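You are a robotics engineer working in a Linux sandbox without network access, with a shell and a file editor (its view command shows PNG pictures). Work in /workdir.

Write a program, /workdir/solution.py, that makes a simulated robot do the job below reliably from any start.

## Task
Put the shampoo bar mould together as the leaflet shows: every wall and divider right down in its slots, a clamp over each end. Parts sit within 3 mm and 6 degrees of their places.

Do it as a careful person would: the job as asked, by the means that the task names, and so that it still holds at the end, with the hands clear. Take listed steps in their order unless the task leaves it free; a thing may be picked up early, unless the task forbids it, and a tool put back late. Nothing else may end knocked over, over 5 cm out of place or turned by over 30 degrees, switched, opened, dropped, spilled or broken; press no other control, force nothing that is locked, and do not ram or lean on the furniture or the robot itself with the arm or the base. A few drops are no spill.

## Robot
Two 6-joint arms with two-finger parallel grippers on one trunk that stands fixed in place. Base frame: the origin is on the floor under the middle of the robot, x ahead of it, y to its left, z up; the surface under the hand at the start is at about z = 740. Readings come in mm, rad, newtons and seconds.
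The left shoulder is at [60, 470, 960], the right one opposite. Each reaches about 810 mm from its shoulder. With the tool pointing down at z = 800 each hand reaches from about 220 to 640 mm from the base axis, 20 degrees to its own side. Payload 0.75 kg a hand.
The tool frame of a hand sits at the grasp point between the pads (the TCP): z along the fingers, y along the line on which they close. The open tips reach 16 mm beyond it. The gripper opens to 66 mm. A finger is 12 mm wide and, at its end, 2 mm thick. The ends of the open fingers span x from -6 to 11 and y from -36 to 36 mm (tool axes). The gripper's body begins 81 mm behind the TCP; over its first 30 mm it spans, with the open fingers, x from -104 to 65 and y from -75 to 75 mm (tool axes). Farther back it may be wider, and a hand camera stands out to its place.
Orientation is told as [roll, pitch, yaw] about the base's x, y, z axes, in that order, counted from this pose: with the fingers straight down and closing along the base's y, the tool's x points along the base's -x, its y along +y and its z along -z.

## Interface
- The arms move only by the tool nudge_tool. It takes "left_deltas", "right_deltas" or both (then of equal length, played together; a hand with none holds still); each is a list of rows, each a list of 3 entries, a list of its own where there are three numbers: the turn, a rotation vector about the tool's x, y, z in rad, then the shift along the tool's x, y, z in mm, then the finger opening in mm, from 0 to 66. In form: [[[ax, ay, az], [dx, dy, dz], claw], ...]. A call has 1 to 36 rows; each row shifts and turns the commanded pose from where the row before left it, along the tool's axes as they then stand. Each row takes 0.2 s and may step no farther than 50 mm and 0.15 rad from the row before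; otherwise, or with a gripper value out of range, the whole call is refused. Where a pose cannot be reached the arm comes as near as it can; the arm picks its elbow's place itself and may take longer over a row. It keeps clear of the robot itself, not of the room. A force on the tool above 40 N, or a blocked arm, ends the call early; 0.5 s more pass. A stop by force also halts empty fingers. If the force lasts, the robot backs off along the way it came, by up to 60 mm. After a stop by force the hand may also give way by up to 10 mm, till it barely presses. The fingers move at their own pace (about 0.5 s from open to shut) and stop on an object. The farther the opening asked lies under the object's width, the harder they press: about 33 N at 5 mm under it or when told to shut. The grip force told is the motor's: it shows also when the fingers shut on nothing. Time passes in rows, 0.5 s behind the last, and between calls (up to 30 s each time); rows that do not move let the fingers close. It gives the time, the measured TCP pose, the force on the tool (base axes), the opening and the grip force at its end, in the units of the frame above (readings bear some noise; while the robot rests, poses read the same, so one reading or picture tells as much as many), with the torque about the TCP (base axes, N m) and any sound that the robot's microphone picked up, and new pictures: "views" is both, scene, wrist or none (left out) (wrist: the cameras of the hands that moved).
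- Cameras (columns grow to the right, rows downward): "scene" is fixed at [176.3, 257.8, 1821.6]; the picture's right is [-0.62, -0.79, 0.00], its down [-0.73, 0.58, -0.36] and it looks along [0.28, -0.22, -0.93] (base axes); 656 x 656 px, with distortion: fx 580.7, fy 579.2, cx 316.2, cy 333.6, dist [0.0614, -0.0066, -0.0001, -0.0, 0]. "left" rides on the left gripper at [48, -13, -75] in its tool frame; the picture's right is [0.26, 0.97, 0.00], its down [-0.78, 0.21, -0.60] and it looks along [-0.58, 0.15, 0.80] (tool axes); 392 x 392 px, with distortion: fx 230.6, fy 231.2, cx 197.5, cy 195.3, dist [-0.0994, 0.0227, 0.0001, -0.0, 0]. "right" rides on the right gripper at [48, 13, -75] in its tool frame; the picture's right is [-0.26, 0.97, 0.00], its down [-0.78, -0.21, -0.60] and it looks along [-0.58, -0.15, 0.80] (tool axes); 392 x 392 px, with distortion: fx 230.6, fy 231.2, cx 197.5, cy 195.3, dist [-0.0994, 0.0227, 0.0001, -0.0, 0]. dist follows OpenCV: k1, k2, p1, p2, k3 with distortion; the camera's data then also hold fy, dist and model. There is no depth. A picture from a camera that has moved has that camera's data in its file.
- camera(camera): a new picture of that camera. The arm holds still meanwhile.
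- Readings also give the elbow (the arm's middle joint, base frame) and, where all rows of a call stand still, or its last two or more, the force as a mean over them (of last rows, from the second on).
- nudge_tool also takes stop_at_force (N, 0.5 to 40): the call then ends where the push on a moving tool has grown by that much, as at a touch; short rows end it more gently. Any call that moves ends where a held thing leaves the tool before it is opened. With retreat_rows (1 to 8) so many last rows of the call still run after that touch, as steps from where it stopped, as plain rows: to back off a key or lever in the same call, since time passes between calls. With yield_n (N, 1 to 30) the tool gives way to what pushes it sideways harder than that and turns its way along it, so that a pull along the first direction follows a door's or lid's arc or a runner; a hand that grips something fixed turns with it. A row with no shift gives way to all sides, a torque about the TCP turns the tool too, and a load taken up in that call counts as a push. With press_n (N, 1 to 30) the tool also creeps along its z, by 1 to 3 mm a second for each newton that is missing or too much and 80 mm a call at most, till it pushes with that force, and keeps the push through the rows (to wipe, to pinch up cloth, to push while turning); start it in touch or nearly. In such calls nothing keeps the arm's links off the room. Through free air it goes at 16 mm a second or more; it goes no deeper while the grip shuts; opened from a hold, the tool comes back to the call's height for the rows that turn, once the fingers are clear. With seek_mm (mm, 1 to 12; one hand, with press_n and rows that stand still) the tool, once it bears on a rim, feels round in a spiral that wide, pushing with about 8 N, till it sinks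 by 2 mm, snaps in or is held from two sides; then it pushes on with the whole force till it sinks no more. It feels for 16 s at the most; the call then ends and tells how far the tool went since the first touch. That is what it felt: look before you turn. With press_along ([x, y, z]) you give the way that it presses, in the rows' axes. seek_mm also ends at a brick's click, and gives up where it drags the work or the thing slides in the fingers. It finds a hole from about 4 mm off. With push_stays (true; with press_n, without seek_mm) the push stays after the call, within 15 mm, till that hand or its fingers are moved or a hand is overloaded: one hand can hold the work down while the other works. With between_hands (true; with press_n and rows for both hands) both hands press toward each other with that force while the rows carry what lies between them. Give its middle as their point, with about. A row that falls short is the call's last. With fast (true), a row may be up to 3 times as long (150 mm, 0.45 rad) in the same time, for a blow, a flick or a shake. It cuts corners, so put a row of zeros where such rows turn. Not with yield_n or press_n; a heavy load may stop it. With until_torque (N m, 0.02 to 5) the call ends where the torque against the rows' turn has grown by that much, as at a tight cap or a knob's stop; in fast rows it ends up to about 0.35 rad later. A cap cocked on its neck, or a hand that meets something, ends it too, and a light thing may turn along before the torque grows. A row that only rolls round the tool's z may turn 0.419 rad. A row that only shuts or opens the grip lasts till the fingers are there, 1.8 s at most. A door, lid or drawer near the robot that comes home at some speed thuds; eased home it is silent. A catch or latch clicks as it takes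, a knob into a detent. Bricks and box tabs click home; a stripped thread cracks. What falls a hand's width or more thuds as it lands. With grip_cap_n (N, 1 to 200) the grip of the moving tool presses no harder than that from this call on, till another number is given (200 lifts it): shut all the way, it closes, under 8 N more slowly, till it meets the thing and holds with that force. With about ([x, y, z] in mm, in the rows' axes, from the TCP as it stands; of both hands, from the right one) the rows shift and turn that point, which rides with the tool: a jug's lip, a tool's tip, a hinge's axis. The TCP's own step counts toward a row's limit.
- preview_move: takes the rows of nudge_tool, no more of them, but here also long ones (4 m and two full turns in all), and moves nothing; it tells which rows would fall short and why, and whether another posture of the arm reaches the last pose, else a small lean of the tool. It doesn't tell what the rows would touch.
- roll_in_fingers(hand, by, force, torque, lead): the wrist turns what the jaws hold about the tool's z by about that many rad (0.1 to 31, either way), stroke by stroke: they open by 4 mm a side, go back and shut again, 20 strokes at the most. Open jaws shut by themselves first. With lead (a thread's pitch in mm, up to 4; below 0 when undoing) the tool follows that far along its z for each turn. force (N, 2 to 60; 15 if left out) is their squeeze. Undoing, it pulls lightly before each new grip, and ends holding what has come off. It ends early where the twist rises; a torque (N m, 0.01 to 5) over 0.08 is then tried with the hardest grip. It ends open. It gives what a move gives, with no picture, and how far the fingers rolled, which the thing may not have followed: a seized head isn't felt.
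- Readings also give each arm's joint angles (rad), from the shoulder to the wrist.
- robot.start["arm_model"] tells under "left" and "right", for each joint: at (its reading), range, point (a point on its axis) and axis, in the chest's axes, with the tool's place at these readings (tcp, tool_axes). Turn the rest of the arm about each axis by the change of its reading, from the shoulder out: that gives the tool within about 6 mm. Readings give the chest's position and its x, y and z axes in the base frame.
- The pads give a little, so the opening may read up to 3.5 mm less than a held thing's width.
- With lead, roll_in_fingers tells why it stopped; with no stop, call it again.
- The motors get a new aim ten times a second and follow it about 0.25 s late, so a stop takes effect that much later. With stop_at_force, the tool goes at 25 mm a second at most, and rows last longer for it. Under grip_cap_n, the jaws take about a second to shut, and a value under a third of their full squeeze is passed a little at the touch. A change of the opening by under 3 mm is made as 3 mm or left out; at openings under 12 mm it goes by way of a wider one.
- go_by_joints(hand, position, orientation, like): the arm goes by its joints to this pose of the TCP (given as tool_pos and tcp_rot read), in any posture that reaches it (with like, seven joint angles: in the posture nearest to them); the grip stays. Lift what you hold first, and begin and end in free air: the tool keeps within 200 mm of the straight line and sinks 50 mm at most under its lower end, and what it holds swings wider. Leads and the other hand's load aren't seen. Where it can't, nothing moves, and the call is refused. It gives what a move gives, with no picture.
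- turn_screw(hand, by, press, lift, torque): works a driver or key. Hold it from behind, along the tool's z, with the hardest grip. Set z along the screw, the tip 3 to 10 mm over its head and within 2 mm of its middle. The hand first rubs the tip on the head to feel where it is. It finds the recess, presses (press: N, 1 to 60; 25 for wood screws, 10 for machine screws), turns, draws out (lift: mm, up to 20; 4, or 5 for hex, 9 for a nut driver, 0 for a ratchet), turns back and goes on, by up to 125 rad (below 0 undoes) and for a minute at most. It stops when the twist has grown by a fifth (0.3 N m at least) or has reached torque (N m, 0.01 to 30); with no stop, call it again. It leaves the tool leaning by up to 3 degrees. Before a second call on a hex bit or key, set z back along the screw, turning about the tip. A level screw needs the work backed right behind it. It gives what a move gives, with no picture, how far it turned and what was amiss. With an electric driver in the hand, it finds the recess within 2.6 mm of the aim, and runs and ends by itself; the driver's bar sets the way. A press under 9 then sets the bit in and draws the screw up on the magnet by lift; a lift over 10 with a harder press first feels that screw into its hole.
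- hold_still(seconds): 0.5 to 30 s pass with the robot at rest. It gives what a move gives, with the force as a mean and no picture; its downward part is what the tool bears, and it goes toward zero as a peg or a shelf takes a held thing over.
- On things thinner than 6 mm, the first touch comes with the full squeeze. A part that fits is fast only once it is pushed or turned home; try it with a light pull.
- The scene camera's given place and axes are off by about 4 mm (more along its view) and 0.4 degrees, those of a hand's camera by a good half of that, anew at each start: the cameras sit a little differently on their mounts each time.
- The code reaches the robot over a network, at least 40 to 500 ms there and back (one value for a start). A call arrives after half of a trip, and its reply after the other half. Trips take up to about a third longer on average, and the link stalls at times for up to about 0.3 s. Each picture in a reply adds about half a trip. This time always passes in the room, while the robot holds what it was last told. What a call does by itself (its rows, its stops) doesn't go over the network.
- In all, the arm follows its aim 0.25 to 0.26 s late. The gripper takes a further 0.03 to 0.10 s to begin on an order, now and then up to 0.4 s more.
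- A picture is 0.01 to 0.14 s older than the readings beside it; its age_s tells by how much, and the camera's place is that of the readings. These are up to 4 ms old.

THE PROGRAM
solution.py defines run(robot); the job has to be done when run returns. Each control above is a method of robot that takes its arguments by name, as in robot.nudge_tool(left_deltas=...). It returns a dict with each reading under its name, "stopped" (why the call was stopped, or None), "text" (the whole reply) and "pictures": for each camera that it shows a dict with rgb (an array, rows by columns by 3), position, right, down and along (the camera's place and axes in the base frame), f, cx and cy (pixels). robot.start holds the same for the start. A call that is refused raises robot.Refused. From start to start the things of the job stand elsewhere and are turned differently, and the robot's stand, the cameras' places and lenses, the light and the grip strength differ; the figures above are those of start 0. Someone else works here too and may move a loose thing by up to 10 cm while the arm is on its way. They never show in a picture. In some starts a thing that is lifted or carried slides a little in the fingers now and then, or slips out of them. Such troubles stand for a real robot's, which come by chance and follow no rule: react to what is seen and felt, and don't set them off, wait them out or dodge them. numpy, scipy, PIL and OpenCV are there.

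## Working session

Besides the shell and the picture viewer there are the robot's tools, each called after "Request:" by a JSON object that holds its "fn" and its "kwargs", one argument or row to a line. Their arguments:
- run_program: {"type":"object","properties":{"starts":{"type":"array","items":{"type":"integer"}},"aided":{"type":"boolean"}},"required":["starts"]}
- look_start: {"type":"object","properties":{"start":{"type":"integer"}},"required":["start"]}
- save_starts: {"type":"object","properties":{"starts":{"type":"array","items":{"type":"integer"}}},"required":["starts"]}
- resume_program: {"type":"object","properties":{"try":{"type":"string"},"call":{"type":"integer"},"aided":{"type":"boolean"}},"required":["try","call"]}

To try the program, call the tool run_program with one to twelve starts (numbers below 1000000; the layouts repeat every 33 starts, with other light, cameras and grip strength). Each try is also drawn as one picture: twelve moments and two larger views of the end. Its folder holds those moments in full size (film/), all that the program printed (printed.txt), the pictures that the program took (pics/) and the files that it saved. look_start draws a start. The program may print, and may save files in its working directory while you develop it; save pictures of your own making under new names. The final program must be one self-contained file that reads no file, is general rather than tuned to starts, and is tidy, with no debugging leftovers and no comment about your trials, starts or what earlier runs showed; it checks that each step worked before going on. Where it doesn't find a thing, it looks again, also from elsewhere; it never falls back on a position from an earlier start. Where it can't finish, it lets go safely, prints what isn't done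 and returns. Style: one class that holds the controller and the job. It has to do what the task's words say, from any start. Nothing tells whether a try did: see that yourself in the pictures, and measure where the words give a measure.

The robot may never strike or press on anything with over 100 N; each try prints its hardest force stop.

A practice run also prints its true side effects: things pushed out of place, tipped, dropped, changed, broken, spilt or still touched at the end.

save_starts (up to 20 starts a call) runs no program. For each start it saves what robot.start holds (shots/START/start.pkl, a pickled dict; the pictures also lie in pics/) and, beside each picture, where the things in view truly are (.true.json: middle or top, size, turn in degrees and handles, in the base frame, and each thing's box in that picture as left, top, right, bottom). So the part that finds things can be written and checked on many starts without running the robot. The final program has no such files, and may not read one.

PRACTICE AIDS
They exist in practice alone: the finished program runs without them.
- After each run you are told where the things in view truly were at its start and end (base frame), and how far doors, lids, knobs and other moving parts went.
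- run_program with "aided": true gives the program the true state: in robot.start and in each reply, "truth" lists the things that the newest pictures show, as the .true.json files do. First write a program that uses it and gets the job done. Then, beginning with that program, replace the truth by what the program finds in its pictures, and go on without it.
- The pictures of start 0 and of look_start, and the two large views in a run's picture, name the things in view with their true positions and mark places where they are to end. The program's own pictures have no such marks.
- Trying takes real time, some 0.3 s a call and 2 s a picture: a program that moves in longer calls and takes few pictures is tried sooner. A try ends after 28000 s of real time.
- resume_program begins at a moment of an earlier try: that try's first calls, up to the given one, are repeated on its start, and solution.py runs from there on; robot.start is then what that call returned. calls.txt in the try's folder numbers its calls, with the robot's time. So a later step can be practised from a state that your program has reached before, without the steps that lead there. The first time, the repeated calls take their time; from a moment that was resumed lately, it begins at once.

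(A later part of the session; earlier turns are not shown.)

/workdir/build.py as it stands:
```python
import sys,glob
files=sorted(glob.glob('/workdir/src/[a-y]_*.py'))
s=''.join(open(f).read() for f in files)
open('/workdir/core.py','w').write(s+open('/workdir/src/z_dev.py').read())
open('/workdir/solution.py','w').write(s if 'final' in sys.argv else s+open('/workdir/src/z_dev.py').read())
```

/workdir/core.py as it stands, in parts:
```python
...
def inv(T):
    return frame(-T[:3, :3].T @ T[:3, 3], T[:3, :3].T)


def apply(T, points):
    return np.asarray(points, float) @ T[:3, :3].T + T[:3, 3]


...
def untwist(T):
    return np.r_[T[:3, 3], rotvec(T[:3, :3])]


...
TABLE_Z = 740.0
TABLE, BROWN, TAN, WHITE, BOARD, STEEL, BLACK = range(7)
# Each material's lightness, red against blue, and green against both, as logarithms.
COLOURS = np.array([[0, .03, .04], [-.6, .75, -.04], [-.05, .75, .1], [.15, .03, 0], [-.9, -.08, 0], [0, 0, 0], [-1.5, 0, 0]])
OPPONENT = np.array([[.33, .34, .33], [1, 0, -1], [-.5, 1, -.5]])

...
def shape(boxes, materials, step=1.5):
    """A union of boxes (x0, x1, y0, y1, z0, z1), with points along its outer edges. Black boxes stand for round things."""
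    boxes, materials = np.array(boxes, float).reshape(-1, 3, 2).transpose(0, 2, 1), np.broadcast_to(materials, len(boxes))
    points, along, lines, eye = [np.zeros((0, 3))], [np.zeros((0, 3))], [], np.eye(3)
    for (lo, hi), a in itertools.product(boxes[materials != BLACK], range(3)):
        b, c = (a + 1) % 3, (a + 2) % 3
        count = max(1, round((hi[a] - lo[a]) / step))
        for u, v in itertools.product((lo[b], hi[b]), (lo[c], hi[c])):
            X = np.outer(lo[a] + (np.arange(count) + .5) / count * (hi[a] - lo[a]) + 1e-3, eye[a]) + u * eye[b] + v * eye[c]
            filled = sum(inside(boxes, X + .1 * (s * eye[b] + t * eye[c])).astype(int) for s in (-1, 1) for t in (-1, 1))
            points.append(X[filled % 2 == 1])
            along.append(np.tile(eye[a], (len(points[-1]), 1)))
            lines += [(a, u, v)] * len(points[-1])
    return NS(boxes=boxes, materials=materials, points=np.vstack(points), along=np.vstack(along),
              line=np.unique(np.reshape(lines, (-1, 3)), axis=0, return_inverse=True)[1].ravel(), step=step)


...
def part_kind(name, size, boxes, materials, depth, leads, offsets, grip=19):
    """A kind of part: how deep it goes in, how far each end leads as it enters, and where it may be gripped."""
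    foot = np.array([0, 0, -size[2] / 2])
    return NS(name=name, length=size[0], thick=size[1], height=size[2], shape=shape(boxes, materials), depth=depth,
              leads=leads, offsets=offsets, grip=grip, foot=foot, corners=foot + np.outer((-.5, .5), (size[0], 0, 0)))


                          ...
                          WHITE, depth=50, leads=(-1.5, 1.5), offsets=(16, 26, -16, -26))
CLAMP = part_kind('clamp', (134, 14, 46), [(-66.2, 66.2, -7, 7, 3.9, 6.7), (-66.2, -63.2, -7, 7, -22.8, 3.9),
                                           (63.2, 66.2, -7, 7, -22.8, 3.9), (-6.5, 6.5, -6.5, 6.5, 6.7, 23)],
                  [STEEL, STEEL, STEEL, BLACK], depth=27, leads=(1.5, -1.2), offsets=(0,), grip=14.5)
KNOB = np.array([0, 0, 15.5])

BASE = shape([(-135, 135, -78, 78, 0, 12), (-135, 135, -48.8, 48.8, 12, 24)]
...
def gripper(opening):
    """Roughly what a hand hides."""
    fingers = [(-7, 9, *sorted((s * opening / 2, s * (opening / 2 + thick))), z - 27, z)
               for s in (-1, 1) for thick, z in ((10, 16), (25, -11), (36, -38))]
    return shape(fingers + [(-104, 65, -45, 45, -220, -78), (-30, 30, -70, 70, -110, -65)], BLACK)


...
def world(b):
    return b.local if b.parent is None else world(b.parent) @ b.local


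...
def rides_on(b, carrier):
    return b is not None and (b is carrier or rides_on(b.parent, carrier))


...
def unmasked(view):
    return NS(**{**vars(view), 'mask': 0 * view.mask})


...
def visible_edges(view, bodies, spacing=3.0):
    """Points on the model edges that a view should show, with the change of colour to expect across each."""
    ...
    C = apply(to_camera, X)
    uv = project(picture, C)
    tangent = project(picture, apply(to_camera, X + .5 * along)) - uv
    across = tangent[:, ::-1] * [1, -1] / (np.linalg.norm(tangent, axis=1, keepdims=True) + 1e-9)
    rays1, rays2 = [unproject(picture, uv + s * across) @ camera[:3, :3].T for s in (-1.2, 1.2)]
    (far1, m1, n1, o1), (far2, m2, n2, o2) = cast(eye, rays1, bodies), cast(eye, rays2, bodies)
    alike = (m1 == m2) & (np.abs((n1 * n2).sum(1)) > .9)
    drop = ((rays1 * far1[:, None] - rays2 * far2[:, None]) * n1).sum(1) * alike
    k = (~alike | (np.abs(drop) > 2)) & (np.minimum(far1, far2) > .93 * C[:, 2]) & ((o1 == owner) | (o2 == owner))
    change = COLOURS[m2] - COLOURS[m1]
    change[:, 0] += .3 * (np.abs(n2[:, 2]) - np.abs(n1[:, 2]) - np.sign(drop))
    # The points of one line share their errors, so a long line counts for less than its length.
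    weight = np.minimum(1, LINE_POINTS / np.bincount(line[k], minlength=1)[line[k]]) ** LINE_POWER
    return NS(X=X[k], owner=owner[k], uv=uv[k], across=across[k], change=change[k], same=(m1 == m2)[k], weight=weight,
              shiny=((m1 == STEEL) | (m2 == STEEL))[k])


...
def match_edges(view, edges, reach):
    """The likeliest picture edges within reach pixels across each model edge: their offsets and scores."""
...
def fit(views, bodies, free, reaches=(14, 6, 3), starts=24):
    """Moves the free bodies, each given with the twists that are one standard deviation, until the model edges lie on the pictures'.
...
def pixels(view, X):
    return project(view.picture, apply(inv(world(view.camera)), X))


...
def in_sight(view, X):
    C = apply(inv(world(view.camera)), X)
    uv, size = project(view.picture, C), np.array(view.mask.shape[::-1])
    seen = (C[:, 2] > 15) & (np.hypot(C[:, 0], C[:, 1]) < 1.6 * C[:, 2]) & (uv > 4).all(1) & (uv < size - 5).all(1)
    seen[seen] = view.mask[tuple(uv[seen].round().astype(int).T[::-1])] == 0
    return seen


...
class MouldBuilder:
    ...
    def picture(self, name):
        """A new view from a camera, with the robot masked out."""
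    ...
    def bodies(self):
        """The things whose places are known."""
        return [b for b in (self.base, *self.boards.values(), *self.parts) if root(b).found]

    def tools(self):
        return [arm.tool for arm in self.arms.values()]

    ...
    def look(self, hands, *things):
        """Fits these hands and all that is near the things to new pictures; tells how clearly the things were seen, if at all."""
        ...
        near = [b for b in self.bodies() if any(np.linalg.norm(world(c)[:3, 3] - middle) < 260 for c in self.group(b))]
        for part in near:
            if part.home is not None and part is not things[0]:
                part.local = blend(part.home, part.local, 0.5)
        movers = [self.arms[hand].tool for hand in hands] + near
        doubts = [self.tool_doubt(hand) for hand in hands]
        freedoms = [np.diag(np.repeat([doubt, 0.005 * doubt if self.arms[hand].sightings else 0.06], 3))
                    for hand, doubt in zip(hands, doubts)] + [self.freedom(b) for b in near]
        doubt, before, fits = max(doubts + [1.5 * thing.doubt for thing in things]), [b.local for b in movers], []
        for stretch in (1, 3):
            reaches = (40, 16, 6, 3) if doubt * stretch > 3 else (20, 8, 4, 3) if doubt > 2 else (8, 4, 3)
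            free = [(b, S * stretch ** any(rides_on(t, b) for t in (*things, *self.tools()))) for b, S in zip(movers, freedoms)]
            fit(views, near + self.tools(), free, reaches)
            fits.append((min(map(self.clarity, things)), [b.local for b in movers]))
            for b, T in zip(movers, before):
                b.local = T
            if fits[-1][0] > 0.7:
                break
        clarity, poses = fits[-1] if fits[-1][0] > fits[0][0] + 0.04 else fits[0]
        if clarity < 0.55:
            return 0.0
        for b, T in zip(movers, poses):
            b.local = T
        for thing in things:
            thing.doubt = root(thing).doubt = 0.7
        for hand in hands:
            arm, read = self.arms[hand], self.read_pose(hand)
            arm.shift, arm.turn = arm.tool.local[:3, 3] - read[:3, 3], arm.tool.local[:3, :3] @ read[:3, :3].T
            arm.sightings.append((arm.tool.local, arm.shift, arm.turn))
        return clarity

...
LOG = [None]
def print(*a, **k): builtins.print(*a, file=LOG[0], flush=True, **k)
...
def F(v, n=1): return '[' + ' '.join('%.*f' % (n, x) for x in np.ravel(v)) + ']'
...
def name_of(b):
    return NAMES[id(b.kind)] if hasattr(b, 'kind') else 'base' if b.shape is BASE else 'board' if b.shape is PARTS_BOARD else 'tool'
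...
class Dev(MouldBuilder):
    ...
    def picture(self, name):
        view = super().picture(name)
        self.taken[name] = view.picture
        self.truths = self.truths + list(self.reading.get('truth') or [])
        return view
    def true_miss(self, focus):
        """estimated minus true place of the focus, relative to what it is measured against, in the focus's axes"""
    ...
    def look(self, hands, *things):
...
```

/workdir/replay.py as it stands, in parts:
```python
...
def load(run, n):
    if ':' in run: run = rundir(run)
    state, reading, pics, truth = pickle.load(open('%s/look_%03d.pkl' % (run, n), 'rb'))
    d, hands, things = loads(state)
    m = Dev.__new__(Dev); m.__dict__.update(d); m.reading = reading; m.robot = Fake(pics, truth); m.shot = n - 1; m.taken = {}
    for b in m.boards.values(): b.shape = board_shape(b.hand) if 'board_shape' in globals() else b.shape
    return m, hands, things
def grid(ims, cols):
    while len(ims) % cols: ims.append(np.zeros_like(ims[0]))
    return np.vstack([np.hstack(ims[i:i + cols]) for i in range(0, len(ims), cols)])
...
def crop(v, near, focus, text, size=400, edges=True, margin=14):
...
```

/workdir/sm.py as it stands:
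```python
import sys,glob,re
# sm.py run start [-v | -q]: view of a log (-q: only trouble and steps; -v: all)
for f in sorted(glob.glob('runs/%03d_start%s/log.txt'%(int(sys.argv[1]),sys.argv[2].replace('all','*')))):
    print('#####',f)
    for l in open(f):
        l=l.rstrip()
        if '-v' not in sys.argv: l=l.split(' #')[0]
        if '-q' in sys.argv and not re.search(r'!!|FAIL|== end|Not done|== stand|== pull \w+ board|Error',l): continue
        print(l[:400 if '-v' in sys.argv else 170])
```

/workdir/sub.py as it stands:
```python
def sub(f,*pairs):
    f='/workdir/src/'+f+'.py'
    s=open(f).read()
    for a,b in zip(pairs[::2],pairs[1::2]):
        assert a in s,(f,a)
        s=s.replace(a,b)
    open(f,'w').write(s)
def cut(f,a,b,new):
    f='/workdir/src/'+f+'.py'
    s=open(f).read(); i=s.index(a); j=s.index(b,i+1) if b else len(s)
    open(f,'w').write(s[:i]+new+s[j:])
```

```bash
cd /workdir && for r in 017_start4 017_start5 017_start7 019_start1 019_start10 020_start1 020_start3 020_start9 020_start10 020_start19; do echo "## $r"; awk '/== pick .* long/{p=1;next} /== pick/{p=0} p' runs/$r/log.txt | grep -v '^    L' | head -5 | cut -c1-150; done
```

```text
## 017_start4
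  look 30 left shift [2.6 1.9 6.3] jump [-1.0 0.2 -0.2] [-0.1 -0.4 -0.8] q [0.24 1.19 0.29 0.24 1.64 -1.40]
      board 101/101 *long 253/268 0.1s abs [2.5 0.5 0.0]
  plan cost 0.26 tilt 0 lean -18 tips [-40.0 0.0 6.0] q [1.06 0.61 1.58 -0.14 0.72 0.29] w 3.0
  look 31 right shift [2.6 3.9 8.3] jump [2.6 -1.1 -0.4] [0.6 -0.1 0.8] q [1.07 -0.05 2.07 -0.10 0.56 0.07]
  look 31 left shift [4.4 2.3 3.7] jump [0.5 -0.4 0.7] [0.4 -0.1 0.4] q [1.08 0.48 1.56 -0.19 0.79 0.29]
## 017_start5
  look 30 left shift [1.7 -2.6 -1.9] jump [0.3 -0.6 0.3] [-0.1 -0.4 0.3] q [0.04 1.13 0.39 0.32 1.62 -1.52]
      board 93/93 *long 207/217 0.1s abs [0.9 -0.5 0.0]
  plan cost 0.10 tilt 0 lean -18 tips [0.0 0.0 6.0] q [0.95 0.49 1.79 -0.01 0.55 0.06] w 3.0
  look 31 right shift [-9.7 2.8 5.7] jump [1.9 2.2 1.0] [-0.4 0.4 0.7] q [1.09 0.20 1.95 0.02 0.30 -0.03]
  look 31 left shift [0.0 -2.3 -2.9] jump [0.7 2.9 -0.7] [-0.0 0.4 0.6] q [0.94 0.37 1.73 -0.00 0.70 0.07]
## 017_start7
  look 30 left shift [2.1 1.8 3.4] jump [-0.7 -0.3 -0.1] [0.2 -0.4 -0.3] q [0.05 1.02 0.64 0.28 1.43 -1.59]
      board 95/95 *long 209/230 0.1s abs [1.4 -1.4 0.0]
  plan cost 0.10 tilt 0 lean -18 tips [0.0 0.0 6.0] q [0.97 0.55 1.71 -0.11 0.57 0.11] w 3.0
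  look 31 right shift [-13.8 4.1 10.1] jump [5.2 0.4 -0.3] [-0.4 -0.3 2.0] q [1.05 0.18 1.78 0.02 0.63 -0.03]
  look 31 left shift [-7.5 11.3 2.3] jump [0.4 3.7 -0.7] [0.3 0.1 2.4] q [0.95 0.44 1.63 -0.06 0.69 0.05]
## 019_start1
  plan cost 0.76 tilt 2 lean -18 tips [-40 0 6] w 3.0 # q [1.01 0.56 1.67 0.10 0.58 -0.12]
  in       near [0.7 0.8 40.0] far [0.8 1.4 47.1] F [1 -1 4] # slip [-2.8 0.4 0.3 -0.3 0.4 0.1]
  down 7s  near [0.1 -0.1 -0.3] far [0.1 -0.2 -1.0] F [0 0 6] # slip [-2.8 0.4 0.3 -0.3 0.4 0.1]
  sits [-0.2 -0.6 0.2 -0.2 -0.7 -0.7]
## 019_start10
  plan cost 10.92 tilt 9 lean -18 tips [-40 0 6] w 2.9 # q [0.90 0.47 1.83 0.14 0.59 -0.27]
  !! NOT IN near [0.4 1.2 39.8] far [0.6 1.9 48.1] F [0 -2 4] # slip [-0.8 1.5 -2.6 -0.3 2.6 -0.0]
  in       near [0.6 1.4 38.2] far [0.8 2.1 46.2] F [1 -1 3] # slip [-0.8 1.5 -2.5 -0.2 2.6 -0.0]
  down 8s  near [-1.5 1.2 -0.0] far [-1.5 1.0 0.9] F [1 -2 7] # slip [-0.8 1.5 -2.5 -0.2 2.6 -0.0]
  sits [1.3 1.7 -0.2 1.3 1.4 -0.1]
## 020_start1
  plan cost 0.76 tilt 2 lean -18 tips [-40 0 6] w 3.0 # q [1.00 0.57 1.65 0.08 0.59 -0.06]
  !! NOT IN near [-0.9 0.2 40.4] far [-0.7 -0.8 49.6] F [-2 2 6] # slip [-1.1 0.5 -0.9 -0.3 0.4 0.2]
  !! NOT IN near [-1.2 -0.3 37.7] far [-0.8 -1.0 49.5] F [-1 1 6] # slip [-0.9 0.6 -0.5 -0.4 -0.4 0.2]
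  !! NOT IN near [-1.1 -0.0 39.3] far [-0.9 -0.4 49.1] F [-0 -1 5] # slip [-0.7 0.7 -0.4 -0.3 -0.4 0.3]
  !! NOT IN near [-0.7 -0.6 39.3] far [-0.4 -0.6 49.3] F [-0 0 4] # slip [-1.0 0.6 -0.1 -0.3 -0.8 0.2]
## 020_start3
  plan cost 0.10 tilt 0 lean -18 tips [0 0 6] w 3.0 # q [0.99 0.63 1.52 0.09 0.68 -0.13]
  in       near [0.8 0.9 39.3] far [0.9 1.6 47.3] F [-0 -0 4] # slip [0.5 -0.7 2.1 -0.2 -0.4 0.1]
  down 8s  near [-1.0 1.1 -0.8] far [-1.0 2.4 0.8] F [1 -1 5] # slip [0.5 -0.7 2.1 -0.2 -0.4 0.1]
  sits [1.3 1.5 -0.6 1.3 2.2 0.2]
## 020_start9
  plan cost 0.10 tilt 0 lean -18 tips [0 0 6] w 2.7 # q [1.02 0.66 1.44 -0.14 0.77 0.33]
  !! NOT IN near [-0.3 0.2 38.5] far [0.1 2.4 50.1] F [-0 2 5] # slip [0.4 -4.0 -2.6 0.2 -1.3 -0.2]
  !! NOT IN near [0.0 -0.5 38.5] far [0.3 -0.6 48.6] F [1 -1 2] # slip [0.3 -4.1 -2.5 0.1 -1.4 -0.3]
  in       near [0.3 0.1 37.1] far [0.5 1.3 46.7] F [-1 2 2] # slip [0.4 -4.2 -2.5 0.0 -1.5 -0.5]
  down 7s  near [-1.9 -1.0 -0.4] far [-1.9 -1.0 0.9] F [-6 11 3] # slip [0.4 -4.2 -2.5 0.0 -1.5 -0.5]
## 020_start10
  plan cost 10.92 tilt 9 lean -18 tips [-40 0 6] w 2.9 # q [0.89 0.46 1.84 0.08 0.59 -0.11]
  in       near [0.2 1.9 38.0] far [0.4 2.8 44.8] F [1 -1 4] # slip [0.5 1.6 -1.4 -0.3 0.0 -0.0]
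  down 8s  near [-1.8 1.5 0.1] far [-1.8 1.2 0.5] F [0 -2 9] # slip [0.5 1.6 -1.4 -0.3 0.0 -0.0]
  sits [1.3 1.7 0.1 1.3 1.4 -0.1]
## 020_start19
  plan cost 0.29 tilt 0 lean -18 tips [-40 0 6] w 2.6 # q [1.01 0.55 1.67 0.05 0.54 -0.07]
  !! NOT IN near [-0.3 -1.2 39.0] far [-0.0 -2.1 49.8] F [0 -1 6] # slip [0.5 -2.7 0.7 0.0 -0.0 0.2]
  !! NOT IN near [-0.0 -1.3 40.7] far [0.2 -1.5 49.8] F [-0 1 5] # slip [0.4 -2.8 1.2 0.1 -0.3 0.2]
  !! NOT IN near [-1.1 -1.6 40.0] far [-0.9 -2.0 50.1] F [1 -1 6] # slip [0.5 -2.9 1.6 0.1 -0.8 0.0]
  !! NOT IN near [0.5 -1.2 39.4] far [0.8 -1.2 49.6] F [-2 3 5] # slip [0.8 -2.7 1.6 0.0 -1.3 0.2]
```

```bash
cd /workdir && awk '/== pick .* long/{p=1;next} /== pick/{p=0} p' runs/020_start1/log.txt | cut -c1-90 | head -12; grep -n 'sits' runs/020_start1/log.txt | head -4;  python replay.py 20:1 41lz 41rz 41rzp 43lzp 43rzp 43rp | cut -c1-100
```

```text
    L51 base 0.93 abs [7.8 5.9] yaw -58 true 122 # *base 146/163 side 297/320 side 248/261
    L52 long 0.94 abs [3.7 5.5 0.0] dyaw 2 tilt 0 # board 103/103 *long 205/214 0.1s left 
  plan cost 0.76 tilt 2 lean -18 tips [-40 0 6] w 3.0 # q [1.00 0.57 1.65 0.08 0.59 -0.06]
    L53 long 0.88 rel [1.2 0.0 0.3] # base 222/232 side 352/370 side 447/465 *long 351/395
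    L54 long 0.88 rel [0.8 0.7 -0.3] # base 219/223 side 284/304 side 451/476 *long 380/42
    L55 long 0.87 rel [1.6 0.9 -0.1] # base 164/170 side 228/241 side 449/471 *long 371/42
  !! NOT IN near [-0.9 0.2 40.4] far [-0.7 -0.8 49.6] F [-2 2 6] # slip [-1.1 0.5 -0.9 -0.
    L56 long 0.90 rel [1.3 0.4 0.3] # base 200/216 side 292/311 side 455/480 *long 390/427
    L57 long 0.89 rel [1.5 0.6 -0.5] # base 163/166 side 225/242 side 449/472 *long 382/42
  !! NOT IN near [-1.2 -0.3 37.7] far [-0.8 -1.0 49.5] F [-1 1 6] # slip [-0.9 0.6 -0.5 -0
    L58 long 0.89 rel [1.4 1.5 -0.2] # base 206/213 side 284/301 side 454/476 *long 388/42
    L59 long 0.89 rel [1.7 1.0 0.1] # base 163/167 side 227/243 side 447/467 *long 386/427
36:  sits [-0.6 0.5 0.6 -0.6 -0.1 0.7]
53:  sits [1.0 -0.6 -1.2 1.0 -1.5 -0.1]
64:  sits [0.5 0.4 -0.1 0.5 -0.0 0.6]
75:  sits [-0.8 0.0 0.1 -0.8 -0.6 -1.1]
    L41 end 0.84 rel [0.7 -1.8 0.3] # base 207/216 board 248/281 side 411/432 side 222/223 *end 213/
    L41 end 0.84 rel [0.7 -1.8 0.3] # base 207/216 board 248/281 side 411/432 side 222/223 *end 213/
    L41 end 0.84 rel [0.7 -1.8 0.3] # base 207/216 board 248/281 side 411/432 side 222/223 *end 213/
    L43 end 0.86 rel [-0.6 -0.4 0.6] # base 204/205 board 199/227 clamp 71/74 side 258/269 side 272/
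    L43 end 0.86 rel [-0.6 -0.4 0.6] # base 204/205 board 199/227 clamp 71/74 side 258/269 side 272/
    L43 end 0.86 rel [-0.6 -0.4 0.6] # base 204/205 board 199/227 clamp 71/74 side 258/269 side 272/
```

View /workdir/v/m.png

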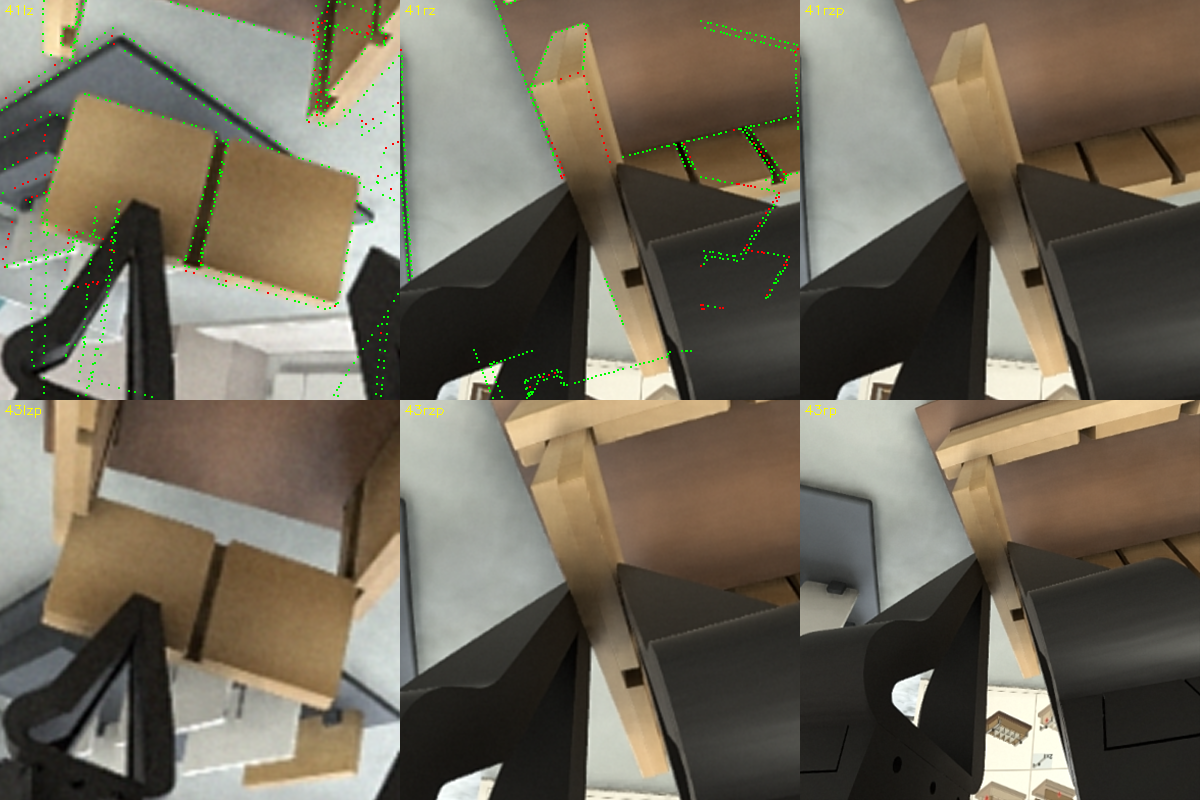

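```bash
cd /workdir && cat > zz.py <<'E'
from replay import *
import core,builtins
# zz.py run:start n ... : zooms on both lower corners of the focus in both views
ims=[]
for a in sys.argv[1:]:
    if ':' in a: run=a; continue
    m,hands,things=load(run,int(a.rstrip('e'))); m.look(hands,*things); p=things[0]
    for h in hands:
        v=m.picture(h)
        for c in apply(world(p),p.kind.corners):
            if not in_sight(unmasked(v),c[None])[0]: continue
            uv=pixels(v,c[None])[0]; r=22; sc=300/(2*r)
            M=np.array([[sc,0,150-sc*uv[0]],[0,sc,150-sc*uv[1]]])
            im=cv2.warpAffine(v.picture['rgb'][...,::-1].copy(),M,(300,300),flags=cv2.INTER_CUBIC)
            if 'e' in a:
                e=visible_edges(v,m.bodies()+m.tools(),1.5)
                for u in e.uv*sc+M[:,2]:
                    if (u>0).all(): cv2.circle(im,tuple(int(x) for x in u),1,(0,255,0),-1)
            cv2.putText(im,a+h[0],(4,14),0,.45,(0,255,255),1); ims.append(im)
cv2.imwrite('v/m.png',grid(ims,4))
E
python zz.py 20:1 55 55e 57 | cut -c1-80
```

```text
    L55 long 0.87 rel [1.6 0.9 -0.1] # base 164/170 side 228/241 side 449/471 *l
    L55 long 0.87 rel [1.6 0.9 -0.1] # base 164/170 side 228/241 side 449/471 *l
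    L57 long 0.89 rel [1.5 0.6 -0.5] # base 163/166 side 225/242 side 449/472 *l
```

View /workdir/v/m.png

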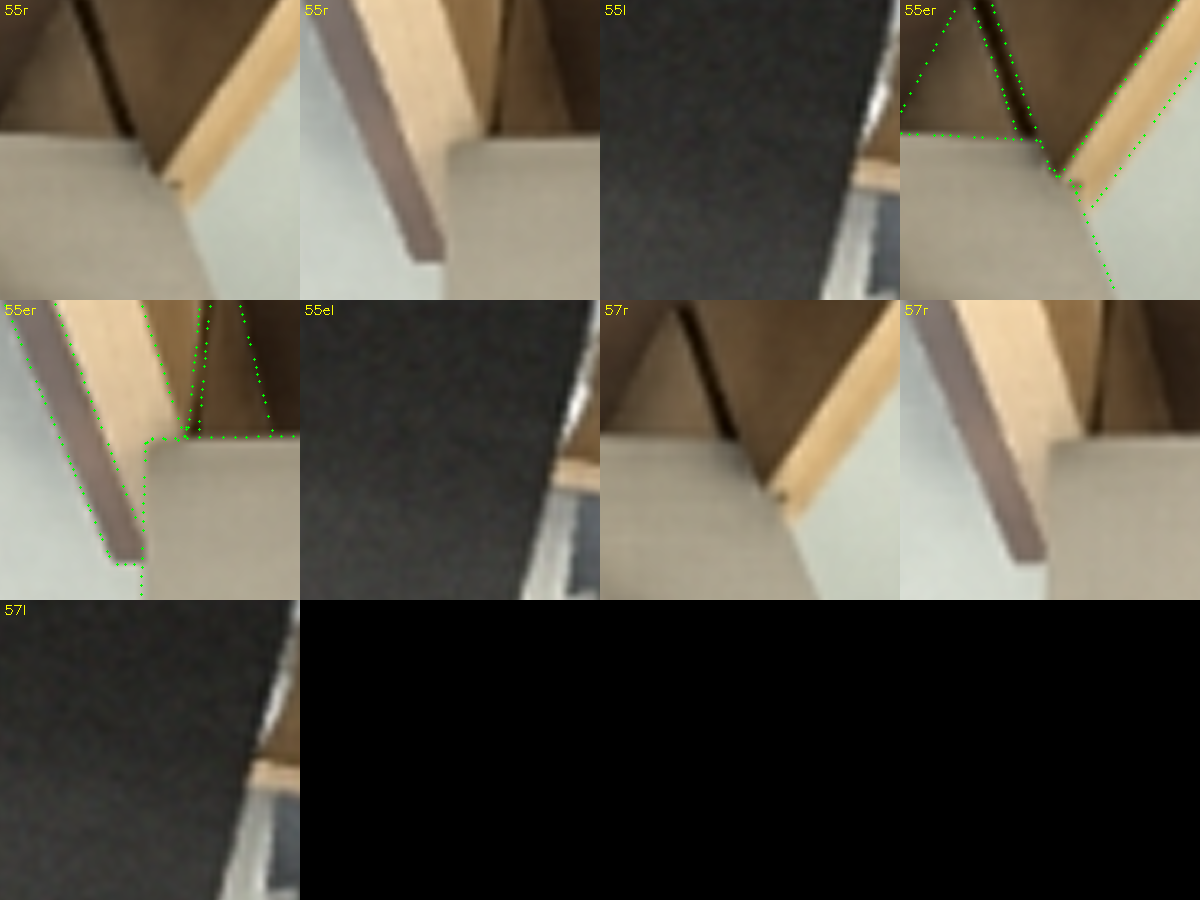

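```bash
cd /workdir && python sm.py 20 10 -v | grep -B4 -A7 'NOT IN near \[-23' | cut -c1-175; echo; python sm.py 20 10 -v | grep -B3 'L70 FAIL' | cut -c1-200; echo; python sm.py 20 18 | sed -n '/stand up left/,$p' | head -7 | cut -c1-130; echo;  python sm.py 20 19 | sed -n '/pick left clamp/,$p' | head -8| cut -c1-130; echo; python sm.py 20 3 | grep -E ' C[0-9]+|L86' | head -16 | cut -c1-120
```

```text
  plan cost 2.96 tilt 6 lean -6 tips [-26 0 6] w 8.8 # q [0.88 1.06 0.66 0.06 1.55 -2.85]
    L46 end 0.81 rel [-0.8 1.8 0.2] # base 196/206 board 231/246 clamp 29/41 side 236/244 side 430/451 *end 210/254 short 1/2 short 15/15 0.5s left jump [0.3 -0.2 0.3] [0.1 0.
    L47 end 0.84 rel [-0.4 1.9 0.4] # base 205/219 board 237/260 clamp 42/51 side 237/244 side 394/417 *end 219/255 short 4/7 short 22/27 0.3s left jump [0.1 0.2 0.0] [0.1 0.0
    L48 end 0.83 rel [-0.8 1.5 0.2] # base 170/181 board 189/241 clamp 32/33 side 218/232 side 317/336 *end 225/265 short 11/28 short 35/39 0.9s left jump [0.7 0.3 -1.1] [-0.2
  !! NOT IN near [-23.3 -1.3 14.1] far [-15.4 -0.6 54.6] F [4 7 2] # slip [-5.6 -1.3 -4.2 -0.6 15.8 -0.2]
    L49 end 0.83 rel [-0.9 1.0 0.3] # base 228/237 board 248/269 clamp 37/41 side 323/343 side 265/284 *end 217/256 short 21/35 short 32/39 0.5s left jump [-0.3 -0.7 0.8] [0.1
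    L50 end 0.82 rel [-0.8 0.3 0.2] # base 226/238 board 210/239 clamp 44/46 side 353/384 side 182/189 *end 211/251 short 21/38 short 41/53 0.2s left jump [-0.2 -0.2 -0.0] [0.
  in       near [2.2 -0.5 39.8] far [2.4 -0.5 46.9] F [-1 -3 2] # slip [-5.9 -1.2 -4.4 -0.6 16.4 0.1]
  down 8s  near [0.4 -0.1 -1.2] far [0.4 -0.4 -0.9] F [-3 -4 4] # slip [-5.9 -1.2 -4.4 -0.6 16.4 0.1]
    L51 end 0.94 rel [-1.2 0.9 0.2] # base 181/193 board 215/248 clamp 42/45 side 347/375 side 192/204 *end 266/276 short 31/48 short 56/58 0.6s left jump [0.1 -0.3 0.0] [0.1 
  sits [0.6 -0.8 0.3 0.6 -0.6 0.1]
== pick right end [654 -169 774] t 371.8

  sits [1.3 1.7 0.1 1.3 1.4 -0.1]
== pick right short [517 -170 780] t 556.5
    L69 base 0.94 abs [-2.5 1.9] yaw -54 true -53 # *base 88/92 side 250/263 side 118/123 long 156/166 end 83/87 0.3s left jump [-0.2 0.1 -0.6] [0.1 0.3 -0.1] q [0.99 -0.04 2.21 -0.25 0.29 0.26]
    L70 FAIL short 0.00 abs [2.5 0.1 0.0] dyaw -1 tilt 10 # base 51/82 board 142/189 clamp 88/98 end 41/53 *short 55/114 short 18/18 short 129/160 short 56/58 0.5s right jump [0.0 0.0 0.0] [0.0 0.0 0.

== stand up left
    L118 clamp 0.81 abs [-1.3 2.4 2.3] dyaw 1 tilt 90
    L119 clamp 0.84 abs [-1.3 2.5 2.0] dyaw 1 tilt 90
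  !! stop left [505 403 805] t 805.3 ): the force on the tool passed its limit at 42 N  []
  !! stop left [507 403 805] t 810.0 ): the force on the tool passed its limit at 41 N  []
  !! SETBACK fit_part RuntimeError('the clamp is not in the fingers') t 811.2
== stand up left

== pick left clamp [440 321 769] t 737.4
    L103 base 0.95 abs [-1.8 -6.0] yaw -59 true 119
    L104 clamp 0.64 abs [23.6 -16.2 4.2] dyaw 4 tilt 11
  !! SETBACK fit_part RuntimeError('the clamp is not in the fingers') t 756.5
== pick left clamp [463 308 777] t 762.3
    L105 clamp 0.69 abs [21.3 -15.7 3.6] dyaw 3 tilt 11
  !! SETBACK fit_part RuntimeError('the clamp is not in the fingers') t 771.5
== pick left clamp [460 308 777] t 777.1

    C1 scene base [0.93 0.69] abs [0.3 -5.6] yaw -89 true -89
    C2 scene board [0.86 0.58]
    C3 scene board [0.88 0.54]
    C4 scene clamp [0.70 0.57] abs [0.9 -3.5 -1.0] dyaw 1 tilt 10
    C6 left clamp [0.72 0.57] abs [0.2 -1.9 -5.5] dyaw 1 tilt 10
    C7 scene clamp [0.67 0.58] abs [-5.8 -17.2 -0.0] dyaw -77 tilt 8
    C9 right clamp [0.62 0.60] abs [5.0 -13.8 0.6] dyaw -1 tilt 8
    L86 FAIL clamp 0.00 abs [25.0 -12.2 -7.3] dyaw 0 tilt 8
    C87 scene clamp [0.69 0.54] abs [-1.6 -17.9 -4.5] dyaw -8 tilt 8
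    C89 right clamp [0.57 0.47] abs [0.1 -6.8 -0.5] dyaw -1 tilt 8
    C91 right clamp [0.25 0.21] abs [94.9 68.1 -1.3] dyaw 41 tilt 8 lying
    C93 right clamp [0.59 0.55] abs [6.6 -8.3 0.0] dyaw -1 tilt 8
    C95 right clamp [0.37 0.35] abs [-29.4 -75.9 -9.0] dyaw -80 tilt 8
    C97 right clamp [0.50 0.39] abs [3.1 9.6 -0.5] dyaw 0 tilt 8
    C99 right clamp [0.49 0.44] abs [2.2 -1.2 -0.5] dyaw -2 tilt 8
    C101 right clamp [0.41 0.36] abs [47.2 5.6 -0.0] dyaw -79 tilt 8
```

```bash
cd /workdir && python replay.py 20:10 70 20:18 118 119 20:19 104 20:3 86 89c | cut -c1-100
```

```text
    L70 FAIL short 0.00 abs [2.5 0.1 0.0] dyaw -1 tilt 10 # base 51/82 board 142/189 clamp 88/98 end
    L118 clamp 0.81 abs [-1.3 2.4 2.3] dyaw 1 tilt 90 # board 324/418 *clamp 203/245 0.2s left jump 
    L119 clamp 0.84 abs [-1.3 2.5 2.0] dyaw 1 tilt 90 # board 172/210 *clamp 237/277 0.1s left jump 
    L104 clamp 0.64 abs [23.6 -16.2 4.2] dyaw 4 tilt 11 # board 365/437 *clamp 76/113 0.2s left jump
    L86 FAIL clamp 0.00 abs [25.0 -12.2 -7.3] dyaw 0 tilt 8 # base 3/3 board 133/201 *clamp 38/94 0.
    C89 right clamp [0.57 0.47] abs [0.1 -6.8 -0.5] dyaw -1 tilt 8 
```

View /workdir/v/m.png

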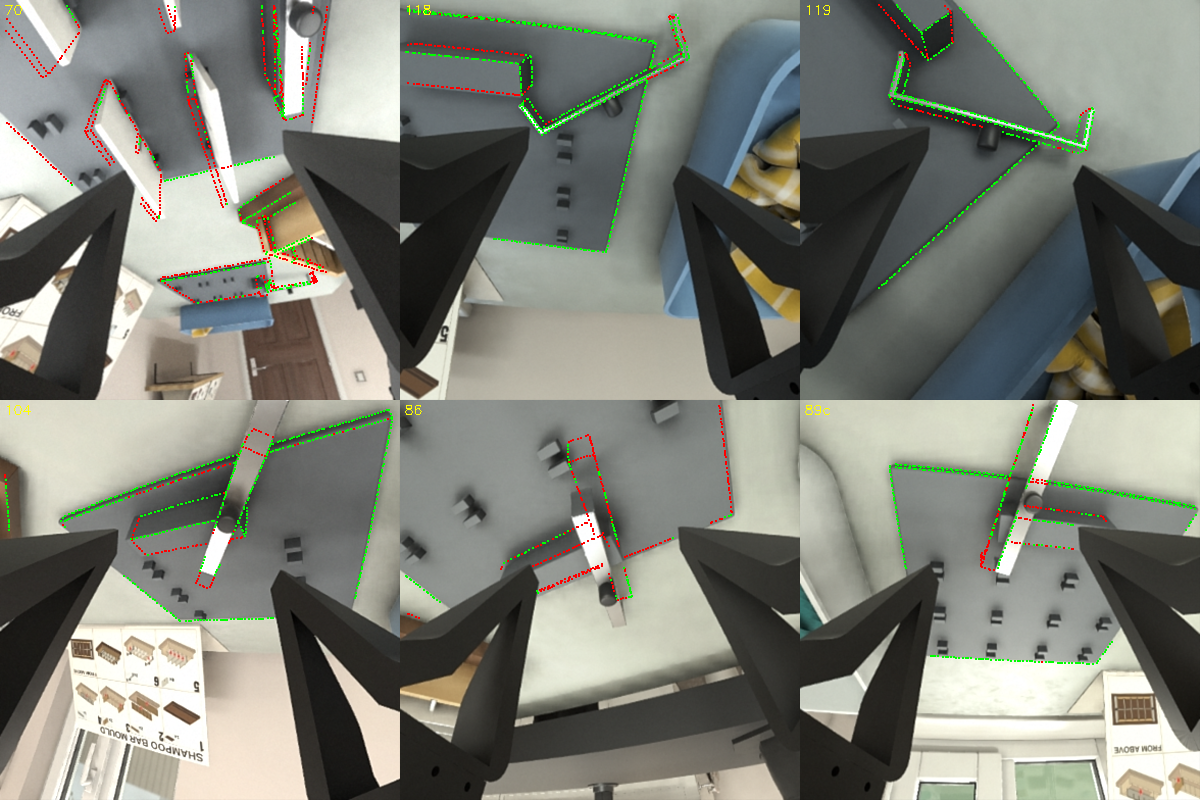

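```bash
cd /workdir && cat > t10.py <<'E'
from replay import *
import core
m,hands,things=load('20:10',70)
ims=[]
f0=core.fit
def f(views,bodies,free,reaches=(14,6,3),starts=24):
    r=f0(views,bodies,free,reaches,starts)
    print(reaches,'%.1f'%r,[(name_of(b),b.hits,b.seen) for b in bodies if b.seen],[F(untwist(inv(b.home)@b.local)*[1,1,1,57,57,57],0) for b in bodies if name_of(b)=='short'])
    ims.append(crop(views[0],bodies,things[0],'',600,margin=50)); return r
core.fit=f
m.look(hands,*things)
cv2.imwrite('v/m.png',grid(ims,2))
E
python t10.py | cut -c1-330
```

```text
(40, 16, 6, 3) 238.6 [('base', 57, 78), ('board', 143, 187), ('clamp', 80, 89), ('end', 40, 53), ('short', 52, 111), ('short', 17, 17), ('short', 129, 160), ('short', 56, 58)] ['[-1 -2 0 4 0 0]', '[-0 -0 0 0 0 0]', '[-1 -2 -0 5 -0 -0]', '[-0 -4 -0 10 0 -0]']
(40, 16, 6, 3) 248.7 [('base', 51, 82), ('board', 142, 189), ('clamp', 88, 98), ('end', 41, 53), ('short', 55, 114), ('short', 18, 18), ('short', 129, 160), ('short', 56, 58)] ['[-1 -1 0 4 0 -0]', '[-0 -0 0 0 0 0]', '[-1 -2 -0 5 -0 -0]', '[-0 -4 -0 10 0 -0]']
    L70 FAIL short 0.00 abs [2.5 0.1 0.0] dyaw -1 tilt 10 # base 51/82 board 142/189 clamp 88/98 end 41/53 *short 55/114 short 18/18 short 129/160 short 56/58 1.2s right jump [0.0 0.0 0.0] [0.0 0.0 0.0] q [0.37 0.62 1.31 0.33 1.16 -1.28]
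```

View /workdir/v/m.png

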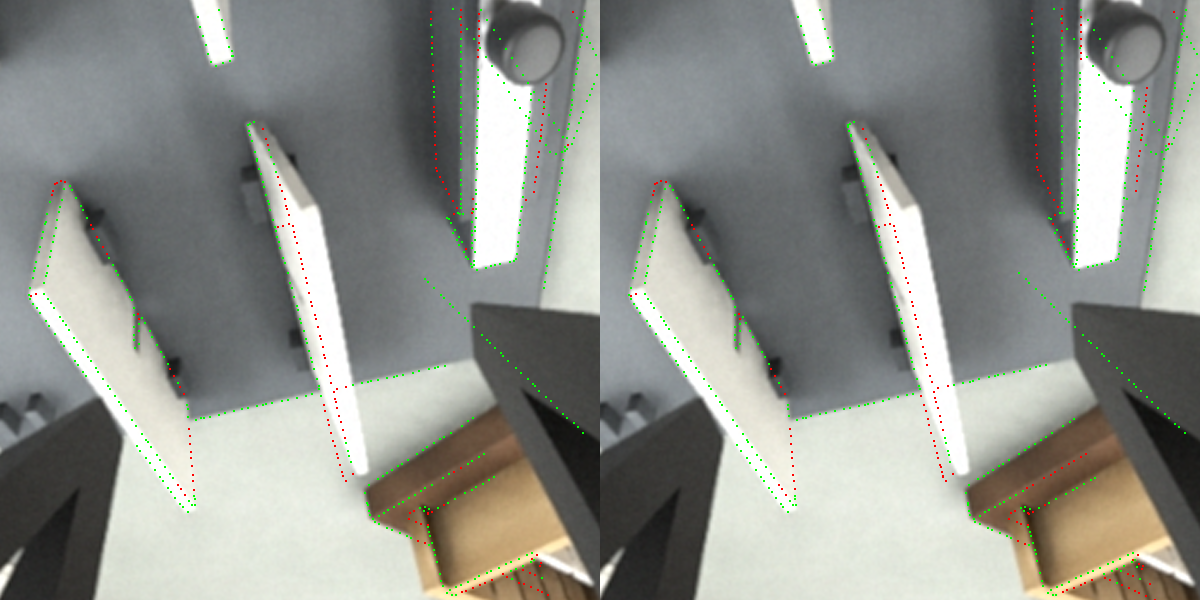

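```bash
cd /workdir && cp core.py core_old.py && python - <<'E'
from sub import *
sub('c_parts', "TABLE, BROWN, TAN, WHITE, BOARD, STEEL, BLACK = range(7)", "TABLE, BROWN, TAN, WHITE, BOARD, STEEL, BLACK, ROBOT = range(8)",
 "[0, 0, 0], [-1.5, 0, 0]])", "[0, 0, 0],\n                    [-1.5, 0, 0], [-1.5, 0, 0]])",
 "with points along its outer edges. Black boxes stand for round things.", "with points along its outer edges.",
 "boxes[materials != BLACK]", "boxes[materials != ROBOT]",
 "(-30, 30, -70, 70, -110, -65)], BLACK)", "(-30, 30, -70, 70, -110, -65)], ROBOT)")
cut('c_parts', "CLAMP = part_kind(", "KNOB = np", '''CLAMP = part_kind('clamp', (134, 14, 46),
                  [(-66.2, 66.2, -7, 7, 3.9, 6.7), (-66.2, -63.2, -7, 7, -22.8, 3.9), (63.2, 66.2, -7, 7, -22.8, 3.9)]
                  + [(-x, x, -y, y, 6.7, 23) for x, y in ((6.9, 1.4), (5.8, 3.9), (3.9, 5.8), (1.4, 6.9))],
                  [STEEL] * 3 + [BLACK] * 4, depth=27, leads=(1.5, -1.2), offsets=(0,), grip=14.5)
''')
sub('d_vis', "& ((o1 == owner) | (o2 == owner))\n", "& ((o1 == owner) | (o2 == owner))\n    k &= np.minimum(m1, m2) < BLACK\n")
cut('f_find', "        doubt, before, fits = max(", "        if clarity < 0.55:", '''        doubt, before = max(doubts + [1.5 * thing.doubt for thing in things]), [b.local for b in movers]
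        clarity, poses = 0.0, before
        for stretch, alone in itertools.product((1, 3), (False, True)):
            free = [(b, S * stretch ** any(rides_on(t, b) for t in (*things, *self.tools()))) for b, S in zip(movers, freedoms)]
            if alone:
                fit(views, near + self.tools(), [(b, 2 * S) for b, S in zip(movers, freedoms) if b is things[0]], (24, 8, 3), 60)
                reaches = (4, 3)
            else:
                for b, T in zip(movers, before):
                    b.local = T
                reaches = (40, 16, 6, 3) if doubt * stretch > 3 else (20, 8, 4, 3) if doubt > 2 else (8, 4, 3)
            fit(views, near + self.tools(), free, reaches)
            if min(map(self.clarity, things)) > clarity + 0.04:
                clarity, poses = min(map(self.clarity, things)), [b.local for b in movers]
            if clarity > 0.75:
                break
''')
sub('f_find', '''        if clarity < 0.55:
            return 0.0
        for b, T in zip(movers, poses):
            b.local = T
''', '''        for b, T in zip(movers, poses if clarity > 0.55 else before):
            b.local = T
        if clarity <= 0.55:
            return 0.0
''')
E
python build.py && cat > t9.py <<'E'
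from replay import *
import core, builtins
core.LOG[0]=open('/dev/null','w')
looks=[('19:10',n) for n in (160,163,164,165,166,168,169,170,171,172)]+[('19:1',n) for n in (83,84,86,87,89)]+[('20:18',118),('20:18',119)]
S=[]
for r,n in looks:
    m,hands,things=load(r,n); m.look(hands,*things)
    S.append((m,hands,things[0],[m.picture(h) for h in hands],things[0].local))
def ev(r=7,top=23):
    sh=shape([(-66.2, 66.2, -7, 7, 3.9, 6.7), (-66.2, -63.2, -7, 7, -22.8, 3.9), (63.2, 66.2, -7, 7, -22.8, 3.9)]+[(-r*np.cos(a),r*np.cos(a),-r*np.sin(a),r*np.sin(a),6.7,top) for a in np.radians([11.25,33.75,56.25,78.75])],[STEEL]*3+[BLACK]*4)
    tot=0;res=[];kn=0;kc=0
    for m,hands,c,views,T in S:
        c.shape=sh;c.local=T
        fit(views,m.bodies()+m.tools(),[(c,np.diag([2,1,2,.01,.02,.01]))],(6,3,3))
        sc=0;cnt=0
        for v in views:
            e=visible_edges(v,m.bodies()+m.tools()); o,s=match_edges(v,e,3)
            k=e.owner==[i for i,b in enumerate(m.bodies()) if b is c][0]
            g=((np.tanh(4*s)*np.exp(-.5*(o/.7)**2)).max(1)*e.weight)
            sc+=g[k].sum();cnt+=e.weight[k].sum()
            k&=apply(inv(world(c)),e.X)[:,2]>7; kn+=g[k].sum(); kc+=e.weight[k].sum()
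        tot+=sc/cnt;res.append(m.true_miss(c)[4:].split(']')[0]+']')
    return tot/len(S),kn/kc,kc/len(S),res
for kw in [{},dict(r=6.5),dict(r=7.5),dict(top=22),dict(top=24),dict(r=6.75)]:
    t,k,c,r=ev(**kw); builtins.print(kw,'%.3f %.3f %.0f'%(t,k,c),*[r[i] for i in (0,3,4,8,9)])
E
python t9.py; python replay.py 20:10 70z 20:19 104z 105z 20:3 86z 89cz 9cz | cut -c1-130
```

```text
{} 0.698 0.666 35 [5.2 -0.3 3.2] [-1.5 -0.0 -0.3] [-0.8 -0.3 -0.3] [2.4 -0.3 -0.2] [1.8 -0.4 -0.0]
{'r': 6.5} 0.687 0.609 38 [5.1 -0.4 4.1] [-1.3 -0.1 -0.3] [-0.5 -0.3 -0.0] [2.2 -0.3 0.1] [1.7 -0.4 0.3]
{'r': 7.5} 0.678 0.588 34 [5.2 -0.3 2.2] [-1.9 0.2 -0.2] [-0.6 -0.3 -0.5] [2.4 -0.3 -0.4] [2.0 -0.4 -0.4]
{'top': 22} 0.688 0.632 34 [5.1 -0.5 4.5] [-1.2 0.0 0.2] [-0.4 -0.2 0.2] [2.0 -0.3 0.3] [1.8 -0.3 0.7]
{'top': 24} 0.670 0.599 39 [5.2 -0.3 1.7] [-1.8 -0.0 -0.7] [-1.0 -0.3 -0.6] [2.6 -0.4 -0.7] [2.1 -0.4 -0.4]
{'r': 6.75} 0.698 0.661 37 [5.2 -0.3 3.7] [-1.4 -0.1 -0.3] [-0.6 -0.3 -0.1] [2.1 -0.3 -0.1] [1.7 -0.3 0.2]
    L70 FAIL short 0.00 abs [2.5 0.1 0.0] dyaw -1 tilt 10 # base 45/82 board 144/190 clamp 112/124 end 42/53 *short 55/115 short 1
    L104 clamp 0.88 abs [3.2 -2.3 0.9] dyaw 3 tilt 11 # board 366/439 *clamp 199/220 0.3s left jump [-2.0 -15.1 2.8] [-1.5 1.1 -2.
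    L105 clamp 0.63 abs [20.4 -15.3 3.6] dyaw 3 tilt 11 # board 338/388 *clamp 151/232 0.5s left jump [0.7 4.4 -0.6] [1.1 -0.1 0.8
    L86 clamp 0.59 abs [12.8 -6.6 -20.4] dyaw -2 tilt 8 # base 3/3 board 136/210 *clamp 90/147 0.4s right jump [3.0 5.0 1.5] [-1.0
    C89 right clamp [0.59 0.45] abs [6.8 -8.3 0.0] dyaw -1 tilt 8 
    C9 right clamp [0.58 0.44] abs [5.2 -13.9 0.6] dyaw -1 tilt 8 
```

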